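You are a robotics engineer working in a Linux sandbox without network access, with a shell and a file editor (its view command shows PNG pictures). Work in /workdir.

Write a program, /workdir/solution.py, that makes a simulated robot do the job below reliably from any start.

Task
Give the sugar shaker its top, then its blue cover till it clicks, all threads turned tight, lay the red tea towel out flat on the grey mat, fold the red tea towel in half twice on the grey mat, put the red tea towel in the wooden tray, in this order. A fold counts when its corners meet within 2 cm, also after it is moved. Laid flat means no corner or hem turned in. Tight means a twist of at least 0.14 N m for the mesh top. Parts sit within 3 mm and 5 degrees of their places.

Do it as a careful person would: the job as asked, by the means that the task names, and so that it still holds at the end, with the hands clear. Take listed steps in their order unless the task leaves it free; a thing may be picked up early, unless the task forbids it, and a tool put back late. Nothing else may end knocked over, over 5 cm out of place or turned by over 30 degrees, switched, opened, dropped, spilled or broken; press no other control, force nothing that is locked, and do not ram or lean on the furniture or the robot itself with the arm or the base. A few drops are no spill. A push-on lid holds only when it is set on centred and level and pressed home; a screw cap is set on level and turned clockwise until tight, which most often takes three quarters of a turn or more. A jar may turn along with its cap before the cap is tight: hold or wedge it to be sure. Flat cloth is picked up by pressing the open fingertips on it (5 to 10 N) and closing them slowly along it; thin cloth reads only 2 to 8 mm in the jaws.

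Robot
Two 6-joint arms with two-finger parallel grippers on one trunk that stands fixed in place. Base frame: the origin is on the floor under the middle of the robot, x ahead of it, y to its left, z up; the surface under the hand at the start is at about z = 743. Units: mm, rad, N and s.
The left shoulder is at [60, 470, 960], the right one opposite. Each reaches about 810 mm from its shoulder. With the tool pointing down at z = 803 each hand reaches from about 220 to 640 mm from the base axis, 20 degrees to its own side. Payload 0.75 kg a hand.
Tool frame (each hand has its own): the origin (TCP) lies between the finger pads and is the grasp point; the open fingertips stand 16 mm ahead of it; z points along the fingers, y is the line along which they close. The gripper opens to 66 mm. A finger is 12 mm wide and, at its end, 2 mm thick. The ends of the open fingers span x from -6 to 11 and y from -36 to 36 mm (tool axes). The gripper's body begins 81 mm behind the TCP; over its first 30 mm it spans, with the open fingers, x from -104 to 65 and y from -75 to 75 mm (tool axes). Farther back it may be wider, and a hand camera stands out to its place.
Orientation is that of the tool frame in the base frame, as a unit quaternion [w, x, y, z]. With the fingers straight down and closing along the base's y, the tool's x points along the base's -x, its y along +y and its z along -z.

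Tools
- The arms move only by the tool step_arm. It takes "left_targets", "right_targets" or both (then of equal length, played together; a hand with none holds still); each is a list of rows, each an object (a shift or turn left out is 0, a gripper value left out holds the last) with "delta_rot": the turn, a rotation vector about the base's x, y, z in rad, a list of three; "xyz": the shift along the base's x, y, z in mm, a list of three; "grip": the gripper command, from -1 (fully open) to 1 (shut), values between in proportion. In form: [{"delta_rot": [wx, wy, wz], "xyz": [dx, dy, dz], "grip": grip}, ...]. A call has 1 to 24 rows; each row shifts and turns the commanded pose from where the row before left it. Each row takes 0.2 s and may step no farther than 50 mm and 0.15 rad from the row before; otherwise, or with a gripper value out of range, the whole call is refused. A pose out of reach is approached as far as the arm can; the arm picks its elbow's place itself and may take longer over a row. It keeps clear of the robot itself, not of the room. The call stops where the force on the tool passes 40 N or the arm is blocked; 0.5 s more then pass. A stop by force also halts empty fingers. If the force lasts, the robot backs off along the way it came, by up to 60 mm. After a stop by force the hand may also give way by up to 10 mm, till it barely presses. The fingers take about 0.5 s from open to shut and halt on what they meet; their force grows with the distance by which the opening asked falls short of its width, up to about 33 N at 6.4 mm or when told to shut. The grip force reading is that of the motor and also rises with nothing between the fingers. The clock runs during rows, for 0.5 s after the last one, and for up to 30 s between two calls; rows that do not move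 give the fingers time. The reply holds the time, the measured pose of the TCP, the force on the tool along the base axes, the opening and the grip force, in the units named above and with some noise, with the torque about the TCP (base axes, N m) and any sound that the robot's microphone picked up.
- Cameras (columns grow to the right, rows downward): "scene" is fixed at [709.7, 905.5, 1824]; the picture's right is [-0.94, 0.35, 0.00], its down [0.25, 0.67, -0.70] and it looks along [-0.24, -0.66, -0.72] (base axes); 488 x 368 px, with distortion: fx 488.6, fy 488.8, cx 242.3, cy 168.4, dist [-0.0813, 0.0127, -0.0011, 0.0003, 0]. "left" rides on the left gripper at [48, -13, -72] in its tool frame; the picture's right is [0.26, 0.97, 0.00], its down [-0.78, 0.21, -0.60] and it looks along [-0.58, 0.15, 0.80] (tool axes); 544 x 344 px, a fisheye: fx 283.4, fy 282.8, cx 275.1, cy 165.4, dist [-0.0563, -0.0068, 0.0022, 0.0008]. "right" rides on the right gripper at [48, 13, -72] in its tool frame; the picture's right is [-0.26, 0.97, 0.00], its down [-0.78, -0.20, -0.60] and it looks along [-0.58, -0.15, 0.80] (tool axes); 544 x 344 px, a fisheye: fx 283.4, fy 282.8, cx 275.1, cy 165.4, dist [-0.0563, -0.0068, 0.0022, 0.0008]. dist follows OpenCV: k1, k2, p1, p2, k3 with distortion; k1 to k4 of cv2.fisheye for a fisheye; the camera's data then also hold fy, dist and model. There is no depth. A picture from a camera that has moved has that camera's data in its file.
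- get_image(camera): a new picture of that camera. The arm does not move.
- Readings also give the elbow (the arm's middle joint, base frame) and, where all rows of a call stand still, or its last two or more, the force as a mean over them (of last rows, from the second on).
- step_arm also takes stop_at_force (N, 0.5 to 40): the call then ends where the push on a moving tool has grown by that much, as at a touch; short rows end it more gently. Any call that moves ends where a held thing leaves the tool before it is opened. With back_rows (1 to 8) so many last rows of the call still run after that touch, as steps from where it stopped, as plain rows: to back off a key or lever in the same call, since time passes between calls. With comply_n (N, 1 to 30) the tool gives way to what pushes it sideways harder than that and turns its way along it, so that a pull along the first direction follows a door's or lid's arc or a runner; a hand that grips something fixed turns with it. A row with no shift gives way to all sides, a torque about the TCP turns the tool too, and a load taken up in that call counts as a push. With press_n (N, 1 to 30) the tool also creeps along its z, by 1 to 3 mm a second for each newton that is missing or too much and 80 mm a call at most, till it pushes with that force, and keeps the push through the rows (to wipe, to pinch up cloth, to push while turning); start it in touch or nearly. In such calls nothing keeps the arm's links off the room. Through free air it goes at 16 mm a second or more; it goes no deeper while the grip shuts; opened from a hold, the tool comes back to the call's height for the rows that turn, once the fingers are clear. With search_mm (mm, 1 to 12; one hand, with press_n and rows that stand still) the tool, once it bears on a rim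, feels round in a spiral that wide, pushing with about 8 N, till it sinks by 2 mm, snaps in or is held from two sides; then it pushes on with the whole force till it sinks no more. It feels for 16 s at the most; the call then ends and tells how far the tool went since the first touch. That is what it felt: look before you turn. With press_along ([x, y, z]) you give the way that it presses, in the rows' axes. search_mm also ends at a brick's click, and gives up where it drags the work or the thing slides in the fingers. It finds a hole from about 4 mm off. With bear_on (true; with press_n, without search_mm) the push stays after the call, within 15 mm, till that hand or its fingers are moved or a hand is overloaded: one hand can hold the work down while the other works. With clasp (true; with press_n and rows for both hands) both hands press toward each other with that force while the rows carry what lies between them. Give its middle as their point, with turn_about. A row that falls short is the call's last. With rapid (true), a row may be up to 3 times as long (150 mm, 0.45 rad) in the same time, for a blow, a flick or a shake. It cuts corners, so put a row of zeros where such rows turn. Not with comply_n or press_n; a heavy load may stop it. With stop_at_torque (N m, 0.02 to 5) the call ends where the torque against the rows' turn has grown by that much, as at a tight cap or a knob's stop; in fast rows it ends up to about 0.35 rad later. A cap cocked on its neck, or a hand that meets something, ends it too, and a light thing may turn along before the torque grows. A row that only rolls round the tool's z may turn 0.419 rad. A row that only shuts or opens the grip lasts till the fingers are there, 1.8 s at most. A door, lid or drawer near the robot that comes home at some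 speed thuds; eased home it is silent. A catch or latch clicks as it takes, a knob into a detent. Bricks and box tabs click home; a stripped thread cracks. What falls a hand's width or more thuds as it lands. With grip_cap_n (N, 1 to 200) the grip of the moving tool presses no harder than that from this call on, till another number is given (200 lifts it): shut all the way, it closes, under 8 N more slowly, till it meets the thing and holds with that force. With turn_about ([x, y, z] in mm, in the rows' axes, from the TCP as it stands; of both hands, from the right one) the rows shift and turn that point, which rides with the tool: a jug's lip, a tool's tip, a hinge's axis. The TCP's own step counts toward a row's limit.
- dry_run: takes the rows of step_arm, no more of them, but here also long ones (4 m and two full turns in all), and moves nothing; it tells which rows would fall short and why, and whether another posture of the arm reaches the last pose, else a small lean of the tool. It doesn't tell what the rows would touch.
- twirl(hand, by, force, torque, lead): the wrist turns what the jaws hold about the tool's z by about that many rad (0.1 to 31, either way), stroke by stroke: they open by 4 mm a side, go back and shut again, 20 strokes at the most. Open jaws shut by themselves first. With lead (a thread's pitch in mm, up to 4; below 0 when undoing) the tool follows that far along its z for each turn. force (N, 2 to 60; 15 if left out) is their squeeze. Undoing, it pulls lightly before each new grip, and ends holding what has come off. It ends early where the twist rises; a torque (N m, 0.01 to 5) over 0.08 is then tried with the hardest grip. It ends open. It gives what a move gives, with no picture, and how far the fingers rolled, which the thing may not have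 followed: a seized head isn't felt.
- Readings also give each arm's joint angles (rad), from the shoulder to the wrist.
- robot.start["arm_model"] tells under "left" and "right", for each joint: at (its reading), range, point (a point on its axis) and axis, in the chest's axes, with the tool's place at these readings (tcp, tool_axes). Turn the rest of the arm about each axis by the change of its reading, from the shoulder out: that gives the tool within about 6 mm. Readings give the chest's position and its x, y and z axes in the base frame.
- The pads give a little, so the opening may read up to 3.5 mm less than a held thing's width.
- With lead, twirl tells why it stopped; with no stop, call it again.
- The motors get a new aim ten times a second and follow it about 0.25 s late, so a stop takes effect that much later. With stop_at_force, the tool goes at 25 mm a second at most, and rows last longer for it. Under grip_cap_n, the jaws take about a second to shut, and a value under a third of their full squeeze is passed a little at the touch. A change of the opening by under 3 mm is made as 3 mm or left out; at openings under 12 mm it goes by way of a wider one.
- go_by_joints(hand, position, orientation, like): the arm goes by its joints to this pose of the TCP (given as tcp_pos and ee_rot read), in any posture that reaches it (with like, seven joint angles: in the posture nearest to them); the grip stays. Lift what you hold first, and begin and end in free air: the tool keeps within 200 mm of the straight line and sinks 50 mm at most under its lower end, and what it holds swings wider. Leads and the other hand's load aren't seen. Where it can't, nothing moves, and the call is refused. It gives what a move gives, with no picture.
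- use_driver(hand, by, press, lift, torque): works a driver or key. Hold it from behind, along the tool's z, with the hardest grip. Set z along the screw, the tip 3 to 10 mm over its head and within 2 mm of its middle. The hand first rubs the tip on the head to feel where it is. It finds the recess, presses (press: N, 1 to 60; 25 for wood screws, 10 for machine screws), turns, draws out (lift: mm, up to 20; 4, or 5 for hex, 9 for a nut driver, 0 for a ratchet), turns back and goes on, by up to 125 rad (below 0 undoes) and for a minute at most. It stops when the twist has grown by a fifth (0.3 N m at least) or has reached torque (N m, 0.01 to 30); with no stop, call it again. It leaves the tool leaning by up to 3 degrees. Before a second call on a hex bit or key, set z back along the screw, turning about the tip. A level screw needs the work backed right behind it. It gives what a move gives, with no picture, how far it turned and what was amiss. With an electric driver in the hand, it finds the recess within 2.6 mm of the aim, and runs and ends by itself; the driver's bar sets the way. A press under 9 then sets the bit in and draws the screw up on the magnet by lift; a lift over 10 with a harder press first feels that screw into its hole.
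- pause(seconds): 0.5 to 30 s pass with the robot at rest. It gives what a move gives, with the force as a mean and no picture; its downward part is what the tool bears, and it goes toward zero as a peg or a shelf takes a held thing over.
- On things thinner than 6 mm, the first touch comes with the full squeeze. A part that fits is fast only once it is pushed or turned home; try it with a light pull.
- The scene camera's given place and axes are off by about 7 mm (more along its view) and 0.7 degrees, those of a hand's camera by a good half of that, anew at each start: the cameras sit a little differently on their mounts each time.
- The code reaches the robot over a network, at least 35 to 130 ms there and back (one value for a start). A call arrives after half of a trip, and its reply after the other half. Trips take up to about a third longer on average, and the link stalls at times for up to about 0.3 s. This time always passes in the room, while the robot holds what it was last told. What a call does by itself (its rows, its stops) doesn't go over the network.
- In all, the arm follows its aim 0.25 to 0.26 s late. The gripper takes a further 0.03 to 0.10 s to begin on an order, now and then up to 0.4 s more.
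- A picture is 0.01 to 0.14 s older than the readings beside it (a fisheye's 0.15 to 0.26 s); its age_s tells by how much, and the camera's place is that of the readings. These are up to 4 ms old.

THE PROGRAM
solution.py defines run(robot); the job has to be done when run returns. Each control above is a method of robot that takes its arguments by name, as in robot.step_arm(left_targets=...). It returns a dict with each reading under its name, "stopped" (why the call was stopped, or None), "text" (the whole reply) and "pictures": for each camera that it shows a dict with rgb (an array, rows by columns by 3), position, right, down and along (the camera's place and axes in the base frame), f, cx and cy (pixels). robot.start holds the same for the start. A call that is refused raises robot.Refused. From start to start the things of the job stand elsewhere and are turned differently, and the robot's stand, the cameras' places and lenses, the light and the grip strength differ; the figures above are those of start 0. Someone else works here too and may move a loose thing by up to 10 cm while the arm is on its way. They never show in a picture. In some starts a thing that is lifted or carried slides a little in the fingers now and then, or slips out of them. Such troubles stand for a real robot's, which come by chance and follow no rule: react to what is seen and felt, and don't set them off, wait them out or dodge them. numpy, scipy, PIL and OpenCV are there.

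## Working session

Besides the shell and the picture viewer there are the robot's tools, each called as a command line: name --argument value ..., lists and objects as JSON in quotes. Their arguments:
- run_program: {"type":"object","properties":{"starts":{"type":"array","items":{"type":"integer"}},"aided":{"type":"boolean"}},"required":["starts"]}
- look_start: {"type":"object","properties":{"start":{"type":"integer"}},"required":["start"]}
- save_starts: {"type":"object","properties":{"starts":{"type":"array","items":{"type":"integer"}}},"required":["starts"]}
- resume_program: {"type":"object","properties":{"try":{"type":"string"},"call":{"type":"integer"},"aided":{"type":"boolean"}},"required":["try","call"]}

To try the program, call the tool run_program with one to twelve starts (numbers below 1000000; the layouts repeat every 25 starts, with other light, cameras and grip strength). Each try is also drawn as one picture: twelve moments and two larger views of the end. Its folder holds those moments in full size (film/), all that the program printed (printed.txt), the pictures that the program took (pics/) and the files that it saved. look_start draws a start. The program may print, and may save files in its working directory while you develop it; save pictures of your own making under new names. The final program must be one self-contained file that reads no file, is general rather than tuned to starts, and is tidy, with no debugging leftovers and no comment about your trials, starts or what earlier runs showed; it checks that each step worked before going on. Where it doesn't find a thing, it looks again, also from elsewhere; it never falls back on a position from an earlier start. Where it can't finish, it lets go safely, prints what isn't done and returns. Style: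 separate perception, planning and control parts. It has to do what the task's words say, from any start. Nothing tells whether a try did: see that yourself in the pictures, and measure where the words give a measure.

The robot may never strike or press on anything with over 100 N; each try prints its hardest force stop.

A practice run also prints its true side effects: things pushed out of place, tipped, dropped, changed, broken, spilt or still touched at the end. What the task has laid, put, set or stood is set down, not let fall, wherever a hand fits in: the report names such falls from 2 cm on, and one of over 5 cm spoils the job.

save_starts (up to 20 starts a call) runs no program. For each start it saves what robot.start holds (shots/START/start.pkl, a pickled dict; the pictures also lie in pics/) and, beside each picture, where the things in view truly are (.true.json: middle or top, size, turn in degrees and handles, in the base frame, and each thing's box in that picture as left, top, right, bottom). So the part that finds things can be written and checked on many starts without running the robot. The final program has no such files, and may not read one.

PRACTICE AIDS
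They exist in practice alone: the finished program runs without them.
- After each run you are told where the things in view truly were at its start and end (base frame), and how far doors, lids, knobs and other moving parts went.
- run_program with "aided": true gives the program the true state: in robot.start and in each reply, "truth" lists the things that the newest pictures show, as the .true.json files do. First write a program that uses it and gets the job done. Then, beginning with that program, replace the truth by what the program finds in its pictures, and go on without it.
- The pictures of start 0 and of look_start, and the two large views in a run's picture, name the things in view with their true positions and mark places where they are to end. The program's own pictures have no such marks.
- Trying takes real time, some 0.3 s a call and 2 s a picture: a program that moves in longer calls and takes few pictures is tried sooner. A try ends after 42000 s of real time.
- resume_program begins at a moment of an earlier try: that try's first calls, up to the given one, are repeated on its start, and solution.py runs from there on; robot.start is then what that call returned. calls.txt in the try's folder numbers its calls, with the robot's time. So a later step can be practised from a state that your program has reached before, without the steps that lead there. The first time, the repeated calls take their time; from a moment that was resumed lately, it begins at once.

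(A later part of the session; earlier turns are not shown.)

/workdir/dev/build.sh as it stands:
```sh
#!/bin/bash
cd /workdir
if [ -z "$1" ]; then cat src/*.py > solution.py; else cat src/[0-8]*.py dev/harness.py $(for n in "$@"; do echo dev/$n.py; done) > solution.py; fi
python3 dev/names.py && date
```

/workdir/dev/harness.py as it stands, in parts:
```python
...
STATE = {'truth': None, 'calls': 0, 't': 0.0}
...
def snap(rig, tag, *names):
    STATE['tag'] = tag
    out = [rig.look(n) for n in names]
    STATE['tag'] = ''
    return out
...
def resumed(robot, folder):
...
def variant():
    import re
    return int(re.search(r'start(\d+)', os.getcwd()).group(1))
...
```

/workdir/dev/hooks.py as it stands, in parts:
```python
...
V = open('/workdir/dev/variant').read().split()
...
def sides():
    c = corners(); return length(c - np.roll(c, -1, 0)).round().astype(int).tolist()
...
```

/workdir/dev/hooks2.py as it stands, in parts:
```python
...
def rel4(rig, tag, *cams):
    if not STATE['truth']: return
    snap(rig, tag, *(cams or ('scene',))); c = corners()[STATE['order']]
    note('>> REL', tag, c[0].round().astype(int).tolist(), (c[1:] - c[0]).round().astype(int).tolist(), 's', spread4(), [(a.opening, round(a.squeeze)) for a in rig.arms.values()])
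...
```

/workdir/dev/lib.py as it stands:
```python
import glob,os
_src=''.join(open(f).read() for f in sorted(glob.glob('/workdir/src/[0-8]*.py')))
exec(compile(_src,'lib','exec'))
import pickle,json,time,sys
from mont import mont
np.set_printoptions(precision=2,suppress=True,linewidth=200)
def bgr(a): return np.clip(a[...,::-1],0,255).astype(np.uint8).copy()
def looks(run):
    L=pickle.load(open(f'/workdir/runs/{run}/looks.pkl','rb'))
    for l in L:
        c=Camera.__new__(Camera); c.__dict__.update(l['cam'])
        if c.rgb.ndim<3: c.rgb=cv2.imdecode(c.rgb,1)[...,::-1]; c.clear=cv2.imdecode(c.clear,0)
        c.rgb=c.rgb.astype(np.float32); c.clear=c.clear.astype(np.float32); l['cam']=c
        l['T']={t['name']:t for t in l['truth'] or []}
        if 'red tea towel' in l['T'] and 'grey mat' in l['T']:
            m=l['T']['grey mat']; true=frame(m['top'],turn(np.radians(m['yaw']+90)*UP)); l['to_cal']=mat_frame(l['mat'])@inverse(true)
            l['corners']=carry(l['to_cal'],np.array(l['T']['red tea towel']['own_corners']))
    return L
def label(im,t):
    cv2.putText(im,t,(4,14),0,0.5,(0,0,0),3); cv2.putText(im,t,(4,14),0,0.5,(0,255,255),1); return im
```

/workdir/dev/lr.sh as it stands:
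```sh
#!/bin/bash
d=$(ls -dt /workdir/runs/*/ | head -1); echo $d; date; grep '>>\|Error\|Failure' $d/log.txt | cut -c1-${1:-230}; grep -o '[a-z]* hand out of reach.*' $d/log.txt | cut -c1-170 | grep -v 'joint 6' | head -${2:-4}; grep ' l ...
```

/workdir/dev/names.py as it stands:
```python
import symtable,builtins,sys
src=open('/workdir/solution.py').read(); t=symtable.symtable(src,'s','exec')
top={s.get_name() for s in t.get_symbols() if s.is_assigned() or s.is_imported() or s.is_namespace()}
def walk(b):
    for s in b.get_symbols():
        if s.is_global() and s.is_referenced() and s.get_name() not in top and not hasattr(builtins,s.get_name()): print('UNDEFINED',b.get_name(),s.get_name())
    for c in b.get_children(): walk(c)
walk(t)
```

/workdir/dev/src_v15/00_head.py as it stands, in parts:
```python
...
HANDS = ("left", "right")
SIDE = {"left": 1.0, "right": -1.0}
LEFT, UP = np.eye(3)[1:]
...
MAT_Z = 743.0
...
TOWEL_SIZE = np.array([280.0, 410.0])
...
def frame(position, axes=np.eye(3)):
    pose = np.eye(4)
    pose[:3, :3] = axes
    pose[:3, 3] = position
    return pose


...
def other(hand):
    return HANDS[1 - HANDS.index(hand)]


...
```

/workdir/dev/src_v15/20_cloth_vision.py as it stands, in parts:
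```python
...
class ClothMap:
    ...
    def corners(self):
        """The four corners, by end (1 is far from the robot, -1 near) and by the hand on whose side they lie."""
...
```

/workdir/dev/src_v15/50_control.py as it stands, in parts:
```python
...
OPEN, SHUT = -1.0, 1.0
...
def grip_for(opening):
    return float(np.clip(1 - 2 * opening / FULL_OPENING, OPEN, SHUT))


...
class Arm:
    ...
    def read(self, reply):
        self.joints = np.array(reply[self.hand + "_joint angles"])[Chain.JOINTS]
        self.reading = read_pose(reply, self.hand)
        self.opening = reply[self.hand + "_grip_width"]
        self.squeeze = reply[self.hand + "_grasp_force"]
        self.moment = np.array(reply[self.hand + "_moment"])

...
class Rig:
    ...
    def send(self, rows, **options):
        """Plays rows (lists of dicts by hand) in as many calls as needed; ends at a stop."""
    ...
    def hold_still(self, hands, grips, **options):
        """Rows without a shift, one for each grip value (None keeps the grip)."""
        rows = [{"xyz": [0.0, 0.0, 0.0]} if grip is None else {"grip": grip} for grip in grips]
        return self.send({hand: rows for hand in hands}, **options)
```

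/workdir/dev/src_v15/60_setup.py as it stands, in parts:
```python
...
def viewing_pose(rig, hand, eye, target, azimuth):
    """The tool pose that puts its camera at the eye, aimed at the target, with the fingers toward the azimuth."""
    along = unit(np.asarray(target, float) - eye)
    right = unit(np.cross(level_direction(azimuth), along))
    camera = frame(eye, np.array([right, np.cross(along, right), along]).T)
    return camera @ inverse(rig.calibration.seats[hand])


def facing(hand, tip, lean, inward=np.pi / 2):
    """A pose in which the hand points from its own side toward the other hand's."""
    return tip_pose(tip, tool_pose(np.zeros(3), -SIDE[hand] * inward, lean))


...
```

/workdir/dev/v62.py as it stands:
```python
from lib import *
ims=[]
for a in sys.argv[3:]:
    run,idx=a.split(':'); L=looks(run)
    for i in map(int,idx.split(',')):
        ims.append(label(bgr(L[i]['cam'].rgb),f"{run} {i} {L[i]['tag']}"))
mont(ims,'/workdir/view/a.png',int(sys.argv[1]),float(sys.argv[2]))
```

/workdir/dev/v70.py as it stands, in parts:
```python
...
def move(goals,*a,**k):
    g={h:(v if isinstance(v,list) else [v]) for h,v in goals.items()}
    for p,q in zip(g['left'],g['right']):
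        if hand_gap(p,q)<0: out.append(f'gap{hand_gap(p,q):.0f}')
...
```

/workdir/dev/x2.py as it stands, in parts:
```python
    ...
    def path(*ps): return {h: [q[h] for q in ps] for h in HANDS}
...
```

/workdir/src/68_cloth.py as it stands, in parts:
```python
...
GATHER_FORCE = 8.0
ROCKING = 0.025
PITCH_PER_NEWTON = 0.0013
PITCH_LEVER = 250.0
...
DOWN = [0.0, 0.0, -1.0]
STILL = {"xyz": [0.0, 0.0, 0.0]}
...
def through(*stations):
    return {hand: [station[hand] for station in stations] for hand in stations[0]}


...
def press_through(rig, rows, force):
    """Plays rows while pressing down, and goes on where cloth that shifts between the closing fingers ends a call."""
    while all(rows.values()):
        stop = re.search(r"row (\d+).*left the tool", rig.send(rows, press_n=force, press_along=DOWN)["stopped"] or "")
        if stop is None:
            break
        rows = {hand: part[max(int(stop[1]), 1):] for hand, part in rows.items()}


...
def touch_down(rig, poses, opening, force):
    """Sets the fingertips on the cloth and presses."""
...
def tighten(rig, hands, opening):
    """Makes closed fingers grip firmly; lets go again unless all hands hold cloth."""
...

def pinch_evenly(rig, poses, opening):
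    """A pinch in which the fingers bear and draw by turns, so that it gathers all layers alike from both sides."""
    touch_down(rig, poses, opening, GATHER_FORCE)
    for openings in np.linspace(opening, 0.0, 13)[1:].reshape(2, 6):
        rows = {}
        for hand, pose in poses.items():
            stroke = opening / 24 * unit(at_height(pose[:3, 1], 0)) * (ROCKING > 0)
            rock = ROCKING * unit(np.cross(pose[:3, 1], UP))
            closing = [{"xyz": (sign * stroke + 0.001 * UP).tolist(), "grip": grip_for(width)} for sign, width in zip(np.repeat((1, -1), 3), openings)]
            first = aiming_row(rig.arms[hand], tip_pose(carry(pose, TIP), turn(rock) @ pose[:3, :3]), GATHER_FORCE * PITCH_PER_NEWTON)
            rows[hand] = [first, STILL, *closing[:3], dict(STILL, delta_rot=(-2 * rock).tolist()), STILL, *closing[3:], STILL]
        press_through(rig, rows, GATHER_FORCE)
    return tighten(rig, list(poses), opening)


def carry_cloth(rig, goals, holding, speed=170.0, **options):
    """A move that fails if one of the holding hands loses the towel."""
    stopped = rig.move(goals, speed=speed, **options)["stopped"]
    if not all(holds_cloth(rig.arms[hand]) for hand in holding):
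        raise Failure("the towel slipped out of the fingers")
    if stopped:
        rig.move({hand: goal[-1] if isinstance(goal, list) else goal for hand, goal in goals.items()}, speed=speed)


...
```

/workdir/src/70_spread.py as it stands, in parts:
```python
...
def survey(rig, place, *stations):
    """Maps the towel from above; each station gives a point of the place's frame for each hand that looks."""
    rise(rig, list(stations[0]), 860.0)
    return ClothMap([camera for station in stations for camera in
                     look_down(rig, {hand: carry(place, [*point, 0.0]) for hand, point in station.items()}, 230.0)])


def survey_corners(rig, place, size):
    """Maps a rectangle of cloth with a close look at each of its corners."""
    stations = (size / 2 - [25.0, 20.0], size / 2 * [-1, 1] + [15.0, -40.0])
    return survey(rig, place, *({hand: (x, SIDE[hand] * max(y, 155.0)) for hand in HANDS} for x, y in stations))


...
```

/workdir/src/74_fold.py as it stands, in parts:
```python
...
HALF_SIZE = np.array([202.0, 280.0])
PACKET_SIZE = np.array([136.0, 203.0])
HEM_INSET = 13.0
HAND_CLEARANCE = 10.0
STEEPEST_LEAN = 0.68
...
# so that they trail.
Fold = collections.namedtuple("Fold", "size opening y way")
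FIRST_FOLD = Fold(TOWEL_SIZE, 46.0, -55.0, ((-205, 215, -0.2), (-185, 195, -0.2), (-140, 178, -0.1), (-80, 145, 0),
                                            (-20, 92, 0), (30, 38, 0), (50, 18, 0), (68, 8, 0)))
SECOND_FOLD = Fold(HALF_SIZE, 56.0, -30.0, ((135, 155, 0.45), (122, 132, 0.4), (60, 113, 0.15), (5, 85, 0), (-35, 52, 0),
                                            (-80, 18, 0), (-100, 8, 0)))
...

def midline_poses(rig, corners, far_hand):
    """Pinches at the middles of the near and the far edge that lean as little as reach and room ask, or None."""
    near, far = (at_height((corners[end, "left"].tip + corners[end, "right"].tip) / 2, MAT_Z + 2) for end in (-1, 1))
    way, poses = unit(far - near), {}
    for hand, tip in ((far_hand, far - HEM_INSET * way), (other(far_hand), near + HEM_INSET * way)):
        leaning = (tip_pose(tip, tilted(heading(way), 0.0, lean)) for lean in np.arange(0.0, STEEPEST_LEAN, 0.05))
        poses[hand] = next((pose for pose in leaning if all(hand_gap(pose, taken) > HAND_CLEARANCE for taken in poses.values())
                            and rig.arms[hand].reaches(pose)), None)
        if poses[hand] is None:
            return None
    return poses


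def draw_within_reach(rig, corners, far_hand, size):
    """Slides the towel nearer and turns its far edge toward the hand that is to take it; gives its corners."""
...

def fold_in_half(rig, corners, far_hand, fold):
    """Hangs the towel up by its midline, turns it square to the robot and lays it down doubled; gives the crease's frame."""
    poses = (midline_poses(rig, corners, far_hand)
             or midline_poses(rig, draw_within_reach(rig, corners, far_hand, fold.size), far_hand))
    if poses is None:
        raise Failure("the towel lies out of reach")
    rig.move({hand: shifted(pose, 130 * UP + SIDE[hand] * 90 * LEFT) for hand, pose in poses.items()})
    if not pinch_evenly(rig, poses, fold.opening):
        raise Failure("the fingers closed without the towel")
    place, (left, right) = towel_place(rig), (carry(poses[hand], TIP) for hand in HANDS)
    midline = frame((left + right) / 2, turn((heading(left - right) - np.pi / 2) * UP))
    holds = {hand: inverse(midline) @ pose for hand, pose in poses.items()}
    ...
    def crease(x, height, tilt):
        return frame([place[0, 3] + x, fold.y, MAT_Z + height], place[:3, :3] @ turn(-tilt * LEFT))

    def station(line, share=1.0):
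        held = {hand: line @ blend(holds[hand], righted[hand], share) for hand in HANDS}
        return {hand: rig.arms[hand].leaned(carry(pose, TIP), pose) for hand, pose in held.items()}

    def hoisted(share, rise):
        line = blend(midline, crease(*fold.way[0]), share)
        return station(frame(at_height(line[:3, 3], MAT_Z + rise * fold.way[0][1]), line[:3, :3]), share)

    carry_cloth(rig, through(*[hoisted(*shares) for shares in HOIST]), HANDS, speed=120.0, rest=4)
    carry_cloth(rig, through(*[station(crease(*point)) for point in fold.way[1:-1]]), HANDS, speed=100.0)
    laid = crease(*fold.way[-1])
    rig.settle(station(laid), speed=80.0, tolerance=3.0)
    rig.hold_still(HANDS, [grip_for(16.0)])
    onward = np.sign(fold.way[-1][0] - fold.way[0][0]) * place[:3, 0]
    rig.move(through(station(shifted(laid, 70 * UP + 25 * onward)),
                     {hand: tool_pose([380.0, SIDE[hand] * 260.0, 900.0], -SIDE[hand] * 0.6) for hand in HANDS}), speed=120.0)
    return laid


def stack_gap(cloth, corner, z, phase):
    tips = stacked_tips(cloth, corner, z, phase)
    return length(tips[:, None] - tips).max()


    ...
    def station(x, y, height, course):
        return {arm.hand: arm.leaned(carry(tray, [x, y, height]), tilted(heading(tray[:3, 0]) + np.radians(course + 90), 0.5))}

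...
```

View /workdir/view/a.png

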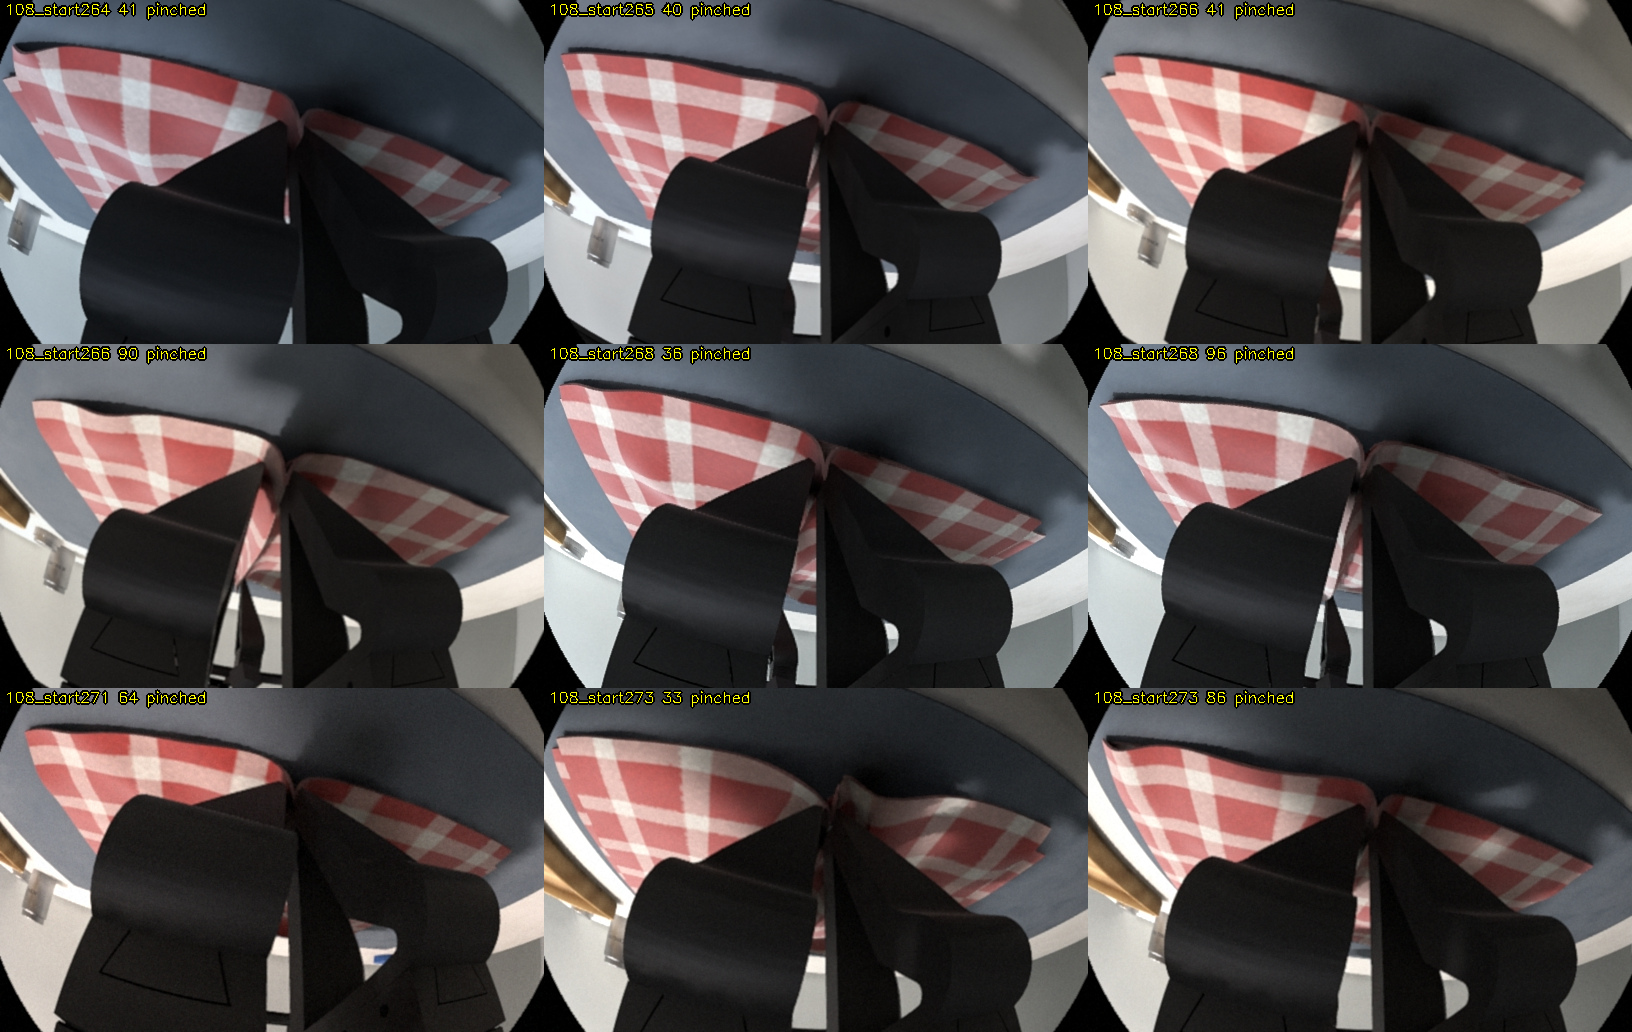

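```bash
cd /workdir; for s in 264 265 270 313; do echo == $s; grep '>>' runs/108_start$s/log.txt | grep -B4 "smooth_towel FAILED" | cut -c1-215; done; echo; grep -A14 "REL before" runs/108_start274/log.txt | grep -v ' look ' | head -12 | cut -c1-420
```

```text
== 264
[277 462s] >> < flaps {'left': 0.0, 'right': 0.46}
[281 468s] >> < flaps {'left': 0.0, 'right': 0.34}
[291 481s] >> < pinch True aim [array([442,  66, 745])] lean [0.0] l:w7.5 tip[433  51 746] c1@43 r:w1.8 tip[ 278 -228  760] c2@19
[299 499s] >> < lay_by_hem 1
[307 506s] >> < smooth_towel FAILED the towel did not open
== 265
[258 407s] >> < flaps {'left': 0.28, 'right': 0.0}
[267 418s] >> < pinch True aim [array([468, -49, 745])] lean [0.05] l:w0.9 tip[277 229 761] c2@25 r:w2.5 tip[460 -37 746] c1@21
[275 435s] >> < lay_by_hem 1
[284 447s] >> SURVEY miss 84 dent 73 [8, 0, 9, 0] [[240.0, 283.0], [381.0, 291.0]] TRUE [[276, -234, 744], [559, -258, 744], [545, 133, 770], [367, 33, 746]] [284, 394, 206, 283] top 780.0 open 0.71 spread 457.3
[284 447s] >> < smooth_towel FAILED the towel did not come to lie flat
--
[355 559s] >> < flaps {'left': 0.0, 'right': 0.0}
[359 564s] >> < flaps {'left': 0.3, 'right': 0.25}
[368 576s] >> < pinch True aim [array([444, -31, 745])] lean [0.0] l:w1.6 tip[278 227 759] c3@32 r:w2.5 tip[437 -19 746] c0@20
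[377 595s] >> < lay_by_hem 1
[385 605s] >> < smooth_towel FAILED the towel did not open
== 270
[291 481s] >> < flaps {'left': 0.35, 'right': 0.0}
[295 486s] >> < flaps {'left': 0.34, 'right': 0.0}
[305 499s] >> < pinch True aim [array([441, -53, 745])] lean [0.0] l:w1.5 tip[288 228 760] c1@14 r:w2.3 tip[432 -39 746] c2@18
[313 521s] >> < lay_by_hem 1
[322 532s] >> < smooth_towel FAILED the towel did not open
--
[402 658s] >> < flaps {'left': 0.41, 'right': 0.06}
[406 663s] >> < flaps {'left': 0.33, 'right': 0.24}
[416 676s] >> < pinch True aim [array([511, -80, 745])] lean [0.05] l:w1.1 tip[292 225 761] c0@36 r:w2.7 tip[508 -61 746] c3@21
[424 694s] >> < lay_by_hem 1
[433 705s] >> < smooth_towel FAILED the towel did not open
== 313
[188 301s] >> < flaps {'left': 0.13, 'right': 0.41}
[192 306s] >> < flaps {'left': 0.09, 'right': 0.38}
[202 318s] >> < pinch True aim [array([496,  66, 745])] lean [0.05] l:w2.3 tip[491  50 746] c3@25 r:w1.6 tip[ 330 -228  761] c0@21
[210 334s] >> < lay_by_hem 1
[218 341s] >> < smooth_towel FAILED the towel did not open

[171 266s] >> REL before [567, 259, 744] [[8, -412, 0], [-278, -410, 6], [-284, 0, 7]] s 504.9 [(66.0, 0), (66.0, 0)]
[172 269s]    . step_arm  [10, 10] 1.8s l p[547.5, 141.3, 881.8] F[-8.7, 6.2, -1.5] M[-0.15, -0.04, -0.05] w66.0 g0.0 r p[303.7, -43.1, 889.5] F[-3.2, -7.9, -1.4] M[0.16, -0.03, 0.03] w66.0 g0.0 
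[173 271s]    . step_arm  [3, 3] 0.8s l p[551.1, 51.7, 805.1] F[-10.5, 10.8, 0.5] M[-0.06, -0.01, 0.0] w46.0 g0.2 r p[304.3, 49.7, 811.6] F[-4.5, -10.1, 0.5] M[0.15, -0.11, 0.06] w46.0 g0.0 
[174 272s]    . step_arm  [4, 4] 1.0s l p[551.9, 49.7, 774.1] F[-0.2, 1.0, 2.0] M[0.09, 0.14, 0.05] w46.0 g0.0 r p[303.4, 49.7, 774.1] F[0.0, 1.3, 2.3] M[-0.14, 0.08, -0.01] w46.0 g0.0 
[175 273s]    . step_arm  [3] 0.8s l p[550.7, 50.5, 769.6] F[6.3, -6.1, -2.5] M[0.05, 0.0, -0.02] w46.0 g0.1 
[176 275s]    . step_arm  [3] 0.8s l p[551.5, 50.2, 772.4] F[10.8, -10.5, -4.2] M[-0.2, -0.02, -0.06] w46.0 g0.1 
[177 276s]    . step_arm  [2, 2] 1.1s l p[550.2, 51.8, 761.4] F[-10.2, 9.4, 3.7] M[0.03, 0.15, 0.07] w46.0 g0.0 r p[304.1, 49.1, 762.3] F[-0.9, 1.4, 4.1] M[-0.2, 0.11, -0.02] w46.0 g0.1 
[178 277s]    . step_arm {'press_n': 8.0, 'press_along': [0.0, 0.0, -1.0]} [3, 3] 3.2s l p[551.1, 50.8, 761.1] F[-5.7, 6.6, 5.6] M[0.15, 0.09, 0.04] w46.0 g0.1 r p[304.6, 49.2, 762.1] F[0.0, 3.2, 10.4] M[-0.27, 0.26, -0.07] w46.0 g0.0 
[178 277s] >> LP left w46.0 tilt -0.003 drift [-0. -1.  4.] right w46.0 tilt 0.002 drift [ 0. -0.  1.]
[179 280s]    . step_arm {'press_n': 8.0, 'press_along': [0.0, 0.0, -1.0]} [11, 11] 8.7s l p[552.7, 52.4, 761.2] F[-9.3, 11.2, 10.5] M[0.06, -0.15, -0.09] w21.4 g1.4 r p[305.2, 49.4, 762.2] F[5.4, 11.2, 10.9] M[0.13, 0.19, -0.07] w23.2 g0.6 
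[179 280s] >> LP left w21.4 tilt -0.021 drift [1. 0. 4.] right w23.2 tilt -0.028 drift [ 1. -0.  1.]
[180 282s]    . step_arm {'press_n': 8.0, 'press_along': [0.0, 0.0, -1.0]} [11, 11] 8.5s l p[550.5, 52.9, 761.5] F[-9.1, 11.5, 11.0] M[-0.07, -0.07, -0.06] w0.0 g14.0 r p[303.0, 46.0, 762.3] F[5.1, 12.6, 11.9] M[-0.03, 0.18, -0.07] w2.3 g27.3 
```

```bash
cd /workdir && python3 - <<'EOF'
import sys,re; sys.path.insert(0,'dev'); from ed import sub
f='src/68_cloth.py'
s=open(f).read()
a=s.index('def pinch_evenly'); b=s.index('def carry_cloth')
s=s[:a]+'''def pinch_evenly(rig, poses, opening):
    """A pinch with the arms at rest, so that both fingers bear alike and gather all layers from both sides."""
    touch_down(rig, poses, opening, GATHER_FORCE)
    rows = [{"xyz": (0.001 * UP).tolist(), "grip": grip_for(width)} for width in np.linspace(opening, 0.0, 13)[1:]]
    press_through(rig, dict.fromkeys(poses, rows + [STILL] * 2), None)
    return tighten(rig, list(poses), opening)


'''+s[b:]
s=s.replace('ROCKING = 0.025\n','')
s=s.replace('''    while all(rows.values()):
        stop = re.search(r"row (\\d+).*left the tool", rig.send(rows, press_n=force, press_along=DOWN)["stopped"] or "")''','''    options = {} if force is None else {"press_n": force, "press_along": DOWN}
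    while all(rows.values()):
        stop = re.search(r"row (\\d+).*left the tool", rig.send(rows, **options)["stopped"] or "")''')
open(f,'w').write(s)
f='src/74_fold.py'
sub(f,'''def midline_poses(rig, corners, far_hand):''','''def midline_poses(rig, corners, far_hand, fold):''')
sub(f,'''    for hand, tip in ((far_hand, far - HEM_INSET * way), (other(far_hand), near + HEM_INSET * way)):
''','''    axes = np.array([way, SIDE[far_hand] * np.cross(UP, way)])
    for hand, tip in ((far_hand, far + fold.far @ axes), (other(far_hand), near + fold.near @ axes)):
''')
sub(f,'''(midline_poses(rig, corners, far_hand)
             or midline_poses(rig, draw_within_reach(rig, corners, far_hand, fold.size), far_hand))''','''(midline_poses(rig, corners, far_hand, fold)
             or midline_poses(rig, draw_within_reach(rig, corners, far_hand, fold.size), far_hand, fold))''')
sub(f,'"size opening y way"','"size opening near far y way"')
sub(f,'Fold(TOWEL_SIZE, 46.0, -55.0,','Fold(TOWEL_SIZE, 46.0, (14, 2), (-12, 4), -55.0,')
sub(f,'Fold(HALF_SIZE, 56.0, -30.0,','Fold(HALF_SIZE, 56.0, (27, 0), (-11, 0), -30.0,')
sub(f,'HEM_INSET = 13.0\n','')
EOF
cat > dev/multi.py <<'EOF'
WAYS = {1: {'c': ((-205, 215, -0.2), (-190, 150, -0.2), (-120, 125, -0.1), (-50, 90, 0), (30, 35, 0), (50, 18, 0), (68, 8, 0)),
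            'b': ((-205, 215, 0), (-195, 110, 0), (-150, 60, 0), (-60, 40, 0), (40, 18, 0), (68, 8, 0)),
            'a': FIRST_FOLD.way},
        2: {'b': ((-205, 150, 0), (-195, 65, 0), (-140, 45, 0), (-50, 20, 0), (-15, 8, 0)),
            'a': ((135, 150, 0.45), (122, 122, 0.45), (50, 103, 0.2), (0, 80, 0), (-35, 50, 0), (-80, 18, 0), (-100, 8, 0)),
            'c': ((-205, 150, -0.2), (-190, 90, -0.2), (-130, 70, -0.3), (-60, 30, -0.4), (-15, 8, -0.4))}}
import inspect
_text = open('/workdir/src/74_fold.py').read()
_text = _text[_text.index('def fold_in_half'):_text.index('def stack_gap')]
_a = _text.index('    carry_cloth(rig, through(*[station(crease'); _b = _text.index('    rig.hold_still(HANDS, [grip_for(16')
_text = _text[:_a] + '''    ways = WAYS[1 if fold.size is TOWEL_SIZE else 2]
    for k, (name, way) in enumerate(list(ways.items()) + [x for x in ways.items() if x[0] == KEEP[fold.size is HALF_SIZE] != list(ways)[-1]]):
        if k: carry_cloth(rig, through(station(crease((way[0][0] + fold.way[-1][0]) / 2, way[0][1], 0)), station(crease(*way[0]))), HANDS, speed=140.0, rest=4)
        fold = fold._replace(way=way)
        if not k: rel4(rig, 'hang', 'scene', 'left')
''' + ''.join('    ' + l + '\n' for l in _text[_a:_b].splitlines()) + "        rel4(rig, 'WAY%d%s' % (1 + (fold.size is HALF_SIZE), name))\n" + _text[_b:]
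exec(_text.replace('def fold_in_half', 'def _fold'))
KEEP = 'cc'
FIRST_FOLD = FIRST_FOLD._replace(way=list(WAYS[1].values())[0]); SECOND_FOLD = SECOND_FOLD._replace(way=list(WAYS[2].values())[0])
def inspect_packet(rig, place, phase):
    survey(rig, place @ frame([-110., 0, 0]), {"right": (0, 60)}, {"right": (0, -60)}); raise KeyboardInterrupt('end')
EOF
dev/build.sh hooks hooks2 multi n16
```

```text
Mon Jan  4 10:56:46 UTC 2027
```

resume_program --try "100_start254" --call 151 --aided true

```text
start 254: the program ran to its end; ended at 393 s after 90 calls; force stops 0; side effects: none; picture: runs/109_start254/film.png
truly, at the start (base frame, mm): shaker can middle [657.0, -384.0, 781.0], turned -100.0 degrees; mesh top middle [618.0, -460.0, 750.0], turned -96.0 degrees; blue cover middle [580.0, 264.0, 746.0], turned -94.0 degrees; red tea towel middle [428.0, 341.0, 762.0], its own corners [[390.0, 315.0, 742.0], [424.0, 227.0, 741.0], [496.0, 242.0, 770.0], [512.0, 443.0, 741.0]], 26% lying open; grey mat top [443.0, -60.0, 743.0], turned -90.0 degrees; linen tray top [414.0, -473.0, 745.0], turned -92.0 degrees; wooden tray middle [414.0, -473.0, 752.0], turned -92.0 degrees
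truly, at the end (base frame, mm): shaker can middle [657.0, -384.0, 781.0], turned -100.0 degrees; mesh top middle [618.0, -460.0, 750.0], turned -96.0 degrees; blue cover middle [580.0, 264.0, 746.0], turned -94.0 degrees; red tea towel middle [351.0, -14.0, 748.0], its own corners [[295.0, 84.0, 744.0], [291.0, 90.0, 747.0], [284.0, 88.0, 746.0], [281.0, 76.0, 745.0]], 27% lying open; grey mat top [443.0, -60.0, 743.0], turned -90.0 degrees; linen tray top [414.0, -473.0, 745.0], turned -92.0 degrees; wooden tray middle [414.0, -473.0, 752.0], turned -92.0 degrees
EXC KeyboardInterrupt('end')
```

```bash
cd /workdir && dev/lr.sh
```

```text
/workdir/runs/109_start254/
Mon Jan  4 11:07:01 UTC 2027
[8 242s] >> SURVEY miss 5 dent 2 [4, 1, 1, 3] [[282.0, 280.0], [409.0, 408.0]] TRUE [[278, -242, 748], [560, -258, 744], [571, 153, 744], [286, 168, 744]] [282, 412, 285, 411] top 751.0 open 0.98 spread 507.4
[9 242s] >> REL before [278, -242, 748] [[8, 411, -4], [293, 396, -4], [282, -16, -4]] s 507.4 [(65.9, 0), (65.9, 0)]
[14 250s] >> LP left w45.7 tilt -0.006 drift [-1. -2.  2.] right w45.9 tilt 0.005 drift [-0.  1.  3.]
[15 258s] >> LP left w2.3 tilt -0.010 drift [ 1. -2.  2.] right w2.5 tilt 0.002 drift [ 0. -0.  3.]
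[16 260s] >> EVEN True right [552. -57. 745.] lean 0.45 left [298. -40. 745.] lean 0.10
[19 261s] >> REL pinched [274, -225, 746] [[16, 373, -2], [302, 356, -2], [287, -17, -2]] s 474.9 [(2.3, 21), (2.2, 31)]
[23 268s] >> REL hang [199, 85, 774] [[10, 1, -4], [26, -283, -5], [10, -283, -3]] s 284.5 [(2.2, 21), (2.2, 31)]
[26 274s] >> REL WAY1c [296, 81, 749] [[5, -6, -5], [36, -292, -5], [8, -286, -5]] s 294.3 [(2.2, 21), (2.3, 32)]
[30 284s] >> REL WAY1b [301, 82, 749] [[-1, -1, -4], [16, -287, -5], [7, -286, -5]] s 287.5 [(2.2, 22), (2.3, 31)]
[34 294s] >> REL WAY1a [303, 88, 750] [[-2, -2, -4], [3, -289, -6], [-2, -287, -5]] s 289.1 [(2.2, 22), (2.3, 31)]
[38 304s] >> REL WAY1c [299, 85, 750] [[-3, -1, -4], [6, -287, -6], [3, -287, -5]] s 287.1 [(2.2, 21), (2.2, 31)]
[42 316s] >> REL FOLD1 [299, 85, 750] [[-3, -1, -4], [5, -287, -6], [2, -286, -5]] s 287.1 [(16.2, 0), (16.2, 0)]
[48 320s] >> SURVEY  [1, 2, 2, 2] [[205.0, 206.0], [281.0, 283.0]] TRUE [[299, 84, 750], [301, -201, 745], [304, -202, 744], [296, 83, 746]] [286, 3, 286, 5] top 754.0 open 0.51 spread 287.1
[48 320s] >> < stacked_tips GAP 6 true 287.1
[48 320s] >> < stacked_tips GAP 5 true 287.1
[48 320s] >> < inspect_half 
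[49 320s] >> REL before [299, 85, 750] [[-3, -1, -4], [5, -287, -6], [2, -286, -5]] s 287.1 [(65.9, 0), (65.7, 0)]
[55 330s] >> LP left w56.0 tilt -0.004 drift [ 1. -1.  5.] right w55.6 tilt 0.001 drift [ 1. -1.  1.]
[56 338s] >> LP left w4.9 tilt -0.013 drift [ 1. -4.  5.] right w4.7 tilt 0.005 drift [1. 0. 1.]
[57 344s] >> EVEN True right [494. -56. 745.] lean 0.10 left [327. -59. 745.] lean 0.50
[60 345s] >> REL pinched [295, 60, 750] [[-1, 2, -5], [6, -241, -6], [4, -243, -4]] s 245.1 [(4.9, 31), (2.9, 31)]
[63 350s] >> REL hang [246, 80, 773] [[-18, -4, -10], [-43, 0, -9], [-52, 4, 0]] s 52.2 [(3.1, 31), (2.9, 31)]
[69 359s] >> REL WAY2b [311, 91, 744] [[-26, -9, 1], [-23, 0, 0], [-20, 4, 2]] s 27.5 [(3.2, 31), (3.1, 31)]
[74 368s] >> REL WAY2a [438, 86, 751] [[2, -5, -7], [0, -3, -7], [-13, -1, -6]] s 15.6 [(3.1, 31), (3.1, 31)]
[80 378s] >> REL WAY2c [292, 83, 744] [[-13, -8, 1], [-10, 5, 2], [-4, 6, 2]] s 16.7 [(4.0, 31), (3.1, 32)]
[84 386s] >> REL FOLD2 [291, 83, 744] [[-14, -8, 1], [-11, 4, 2], [-4, 6, 3]] s 17.3 [(15.8, 0), (16.0, 0)]
0 scene start;1 left survey;2 right survey;3 left survey;4 right survey;5 scene before;6 left pinched;7 right pinched;8 scene hang;9 left hang;10 scene WAY1c;11 scene WAY1b;12 scene WAY1a;13 scene WAY1c;14 scene FOLD1;15 left survey;16 right survey;17 left survey;18 right survey;19 scene before;20 left pinched;21 right pinched;22 scene hang;23 left hang;24 scene WAY2b;25 scene WAY2a;26 scene WAY2c;27 scene FOLD2;28 right survey;29 right survey;
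```

```bash
cd /workdir/dev; python3 v62.py 3 1.0 109_start254:8,9,10,20,22,23,27,28,29
```

```text
(no output)
```

View /workdir/view/a.png

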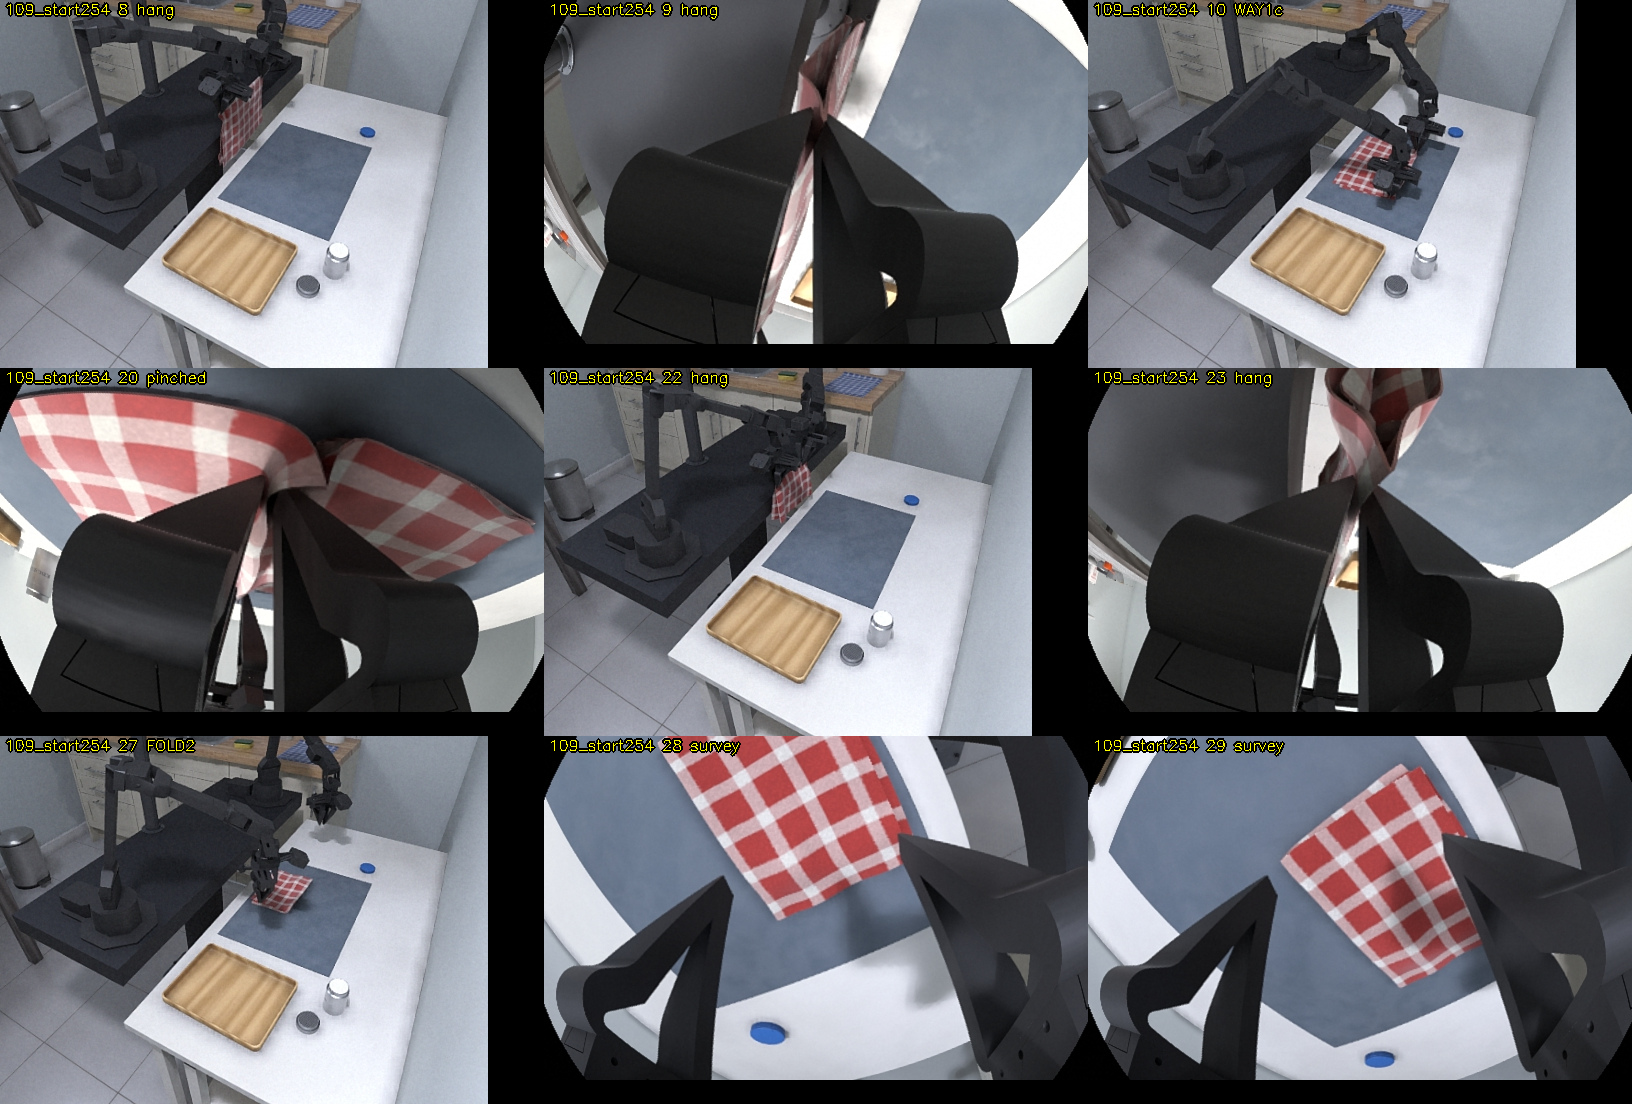

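```bash
cd /workdir && python3 - <<'EOF'
s=open('dev/multi.py').read()
s=s.replace("exec(_text.replace(","""_text = _text.replace("carry_cloth(rig, through(*[station(crease(*point)) for point in fold.way[1:-1]]), HANDS, speed=100.0)", "lay(rig, [station(crease(*point)) for point in fold.way[1:-1]])")
def lay(rig, st): carry_cloth(rig, through(*st), HANDS, speed=100.0)
exec(_text.replace(""")
open('dev/multi.py','w').write(s)
EOF
cat > dev/n17.py <<'EOF'
LIMIT = 1e9
def lay(rig, st):
    for s in st: carry_cloth(rig, s, HANDS, speed=100.0, rest=2); rel4(rig, 'step', 'left')
WAYS[2] = {'a': ((135, 150, 0.45), (122, 122, 0.45), (50, 103, 0.2), (0, 80, 0), (-35, 50, 0), (-80, 18, 0), (-100, 8, 0)),
           'b': ((-205, 150, 0), (-195, 65, 0), (-140, 45, 0), (-95, 32, 0), (-50, 20, 0), (-15, 8, 0))}
KEEP = 'cb'; SECOND_FOLD = SECOND_FOLD._replace(way=WAYS[2]['a'], near=(float(V[0]), 0))
def experiment(robot):
    rig = resumed(robot, '100_start%d' % variant()); STATE['order'] = [0, 3, 2, 1]
    fold_in_half(rig, survey_corners(rig, frame([405, -55, MAT_Z]), HALF_SIZE).corners(), 'right', SECOND_FOLD)
    c = corners().mean(0)
    for x in (40, 110):
        rig.move({'left': viewing_pose(rig, 'left', np.array([c[0] + x - 30, c[1] + 130, 830.0]), [c[0] + x, c[1] - 40, 760], -1.4)}, rest=2, grip=OPEN) if 0 else rig.move({'left': facing('left', [c[0] + x, c[1] + 5, 775], 1.0)}, rest=2, grip=OPEN); snap(rig, 'side', 'left')
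EOF
echo 20 > dev/variant; dev/build.sh hooks hooks2 multi n17
```

```text
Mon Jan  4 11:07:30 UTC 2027
```

resume_program --try "109_start254" --call 193 --aided true

```text
start 254: the program ran to its end; ended at 390 s after 56 calls; force stops 0; side effects: none; picture: runs/110_start254/film.png
truly, at the start (base frame, mm): shaker can middle [657.0, -384.0, 781.0], turned -100.0 degrees; mesh top middle [618.0, -460.0, 750.0], turned -96.0 degrees; blue cover middle [580.0, 264.0, 746.0], turned -94.0 degrees; red tea towel middle [428.0, 341.0, 762.0], its own corners [[390.0, 315.0, 742.0], [424.0, 227.0, 741.0], [496.0, 242.0, 770.0], [512.0, 443.0, 741.0]], 26% lying open; grey mat top [443.0, -60.0, 743.0], turned -90.0 degrees; linen tray top [414.0, -473.0, 745.0], turned -92.0 degrees; wooden tray middle [414.0, -473.0, 752.0], turned -92.0 degrees
truly, at the end (base frame, mm): shaker can middle [657.0, -384.0, 781.0], turned -100.0 degrees; mesh top middle [618.0, -460.0, 750.0], turned -96.0 degrees; blue cover middle [580.0, 264.0, 746.0], turned -94.0 degrees; red tea towel middle [351.0, -15.0, 748.0], its own corners [[305.0, 84.0, 744.0], [280.0, 82.0, 747.0], [278.0, 83.0, 745.0], [284.0, 80.0, 744.0]], 26% lying open; grey mat top [443.0, -60.0, 743.0], turned -90.0 degrees; linen tray top [414.0, -473.0, 745.0], turned -92.0 degrees; wooden tray middle [414.0, -473.0, 752.0], turned -92.0 degrees
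```

```bash
cd /workdir && dev/lr.sh
```

```text
/workdir/runs/110_start254/
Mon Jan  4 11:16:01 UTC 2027
[7 321s] >> SURVEY  [1, 2, 2, 3] [[205.0, 205.0], [281.0, 284.0]] TRUE [[299, 84, 750], [301, -201, 745], [304, -202, 744], [296, 83, 746]] [286, 3, 286, 5] top 754.0 open 0.51 spread 287.1
[8 321s] >> REL before [299, 85, 750] [[-3, -1, -4], [5, -287, -6], [2, -286, -5]] s 287.1 [(65.9, 0), (65.7, 0)]
[15 331s] >> LP left w56.0 tilt -0.004 drift [ 0. -1.  5.] right w55.6 tilt 0.000 drift [-1. -0.  1.]
[16 341s] >> LP left w5.2 tilt -0.005 drift [ 1. -1.  5.] right w4.3 tilt 0.004 drift [-1.  1.  1.]
[18 345s] >> EVEN True right [494. -56. 745.] lean 0.10 left [321. -59. 745.] lean 0.45
[21 346s] >> REL pinched [297, 65, 750] [[-2, 0, -4], [3, -247, -6], [1, -247, -5]] s 247.1 [(3.8, 31), (3.4, 21)]
[24 351s] >> REL hang [567, 79, 771] [[-14, 3, -6], [-22, 1, -10], [-33, 0, -4]] s 33.2 [(3.4, 32), (3.4, 20)]
[26 353s] >> REL step [567, 80, 744] [[-16, 5, 0], [-19, 2, 0], [-34, 3, 0]] s 34.1 [(3.4, 31), (3.4, 20)]
[28 355s] >> REL step [533, 79, 746] [[-2, 3, -2], [-6, -1, -2], [-25, 8, -2]] s 26.3 [(3.2, 31), (3.4, 21)]
[30 356s] >> REL step [507, 76, 749] [[-1, 4, -4], [-4, 0, -5], [-23, 9, -5]] s 25.2 [(3.2, 31), (3.4, 20)]
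[32 358s] >> REL step [496, 77, 749] [[-1, 4, -4], [-4, -1, -5], [-22, 9, -5]] s 24.3 [(3.2, 31), (3.4, 21)]
[34 359s] >> REL step [461, 77, 750] [[-1, 4, -3], [-4, -1, -6], [-24, 9, -6]] s 26.3 [(3.2, 31), (3.4, 20)]
[37 362s] >> REL WAY2a [445, 79, 750] [[-1, 4, -4], [-5, 0, -6], [-30, 9, -6]] s 31.9 [(3.4, 31), (4.1, 23)]
[40 367s] >> REL step [228, 76, 741] [[2, -12, -66], [-1, -7, -70], [-13, -8, -65]] s 70.4 [(3.4, 31), (3.4, 21)]
[42 368s] >> REL step [236, 79, 741] [[-20, -8, -49], [-23, -2, -52], [-34, -2, -45]] s 56.9 [(3.4, 31), (3.4, 20)]
[44 370s] >> REL step [237, 81, 741] [[-24, -4, -2], [-29, 2, -1], [-28, 1, 1]] s 29.1 [(3.4, 31), (3.4, 21)]
[46 372s] >> REL step [273, 82, 744] [[-21, -4, -2], [-27, 1, -2], [-25, 0, 0]] s 27.1 [(3.4, 31), (3.4, 20)]
[48 374s] >> REL WAY2b [307, 84, 744] [[-21, -4, 0], [-27, 0, 1], [-25, -1, 3]] s 27.0 [(3.2, 31), (3.8, 22)]
[52 385s] >> REL FOLD2 [301, 83, 744] [[-21, -4, 0], [-27, -1, 1], [-25, -2, 3]] s 27.0 [(16.4, 0), (15.8, 0)]
0 left survey;1 right survey;2 left survey;3 right survey;4 scene before;5 left pinched;6 right pinched;7 scene hang;8 left hang;9 left step;10 left step;11 left step;12 left step;13 left step;14 scene WAY2a;15 left step;16 left step;17 left step;18 left step;19 scene WAY2b;20 scene FOLD2;21 left side;22 left side;
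```

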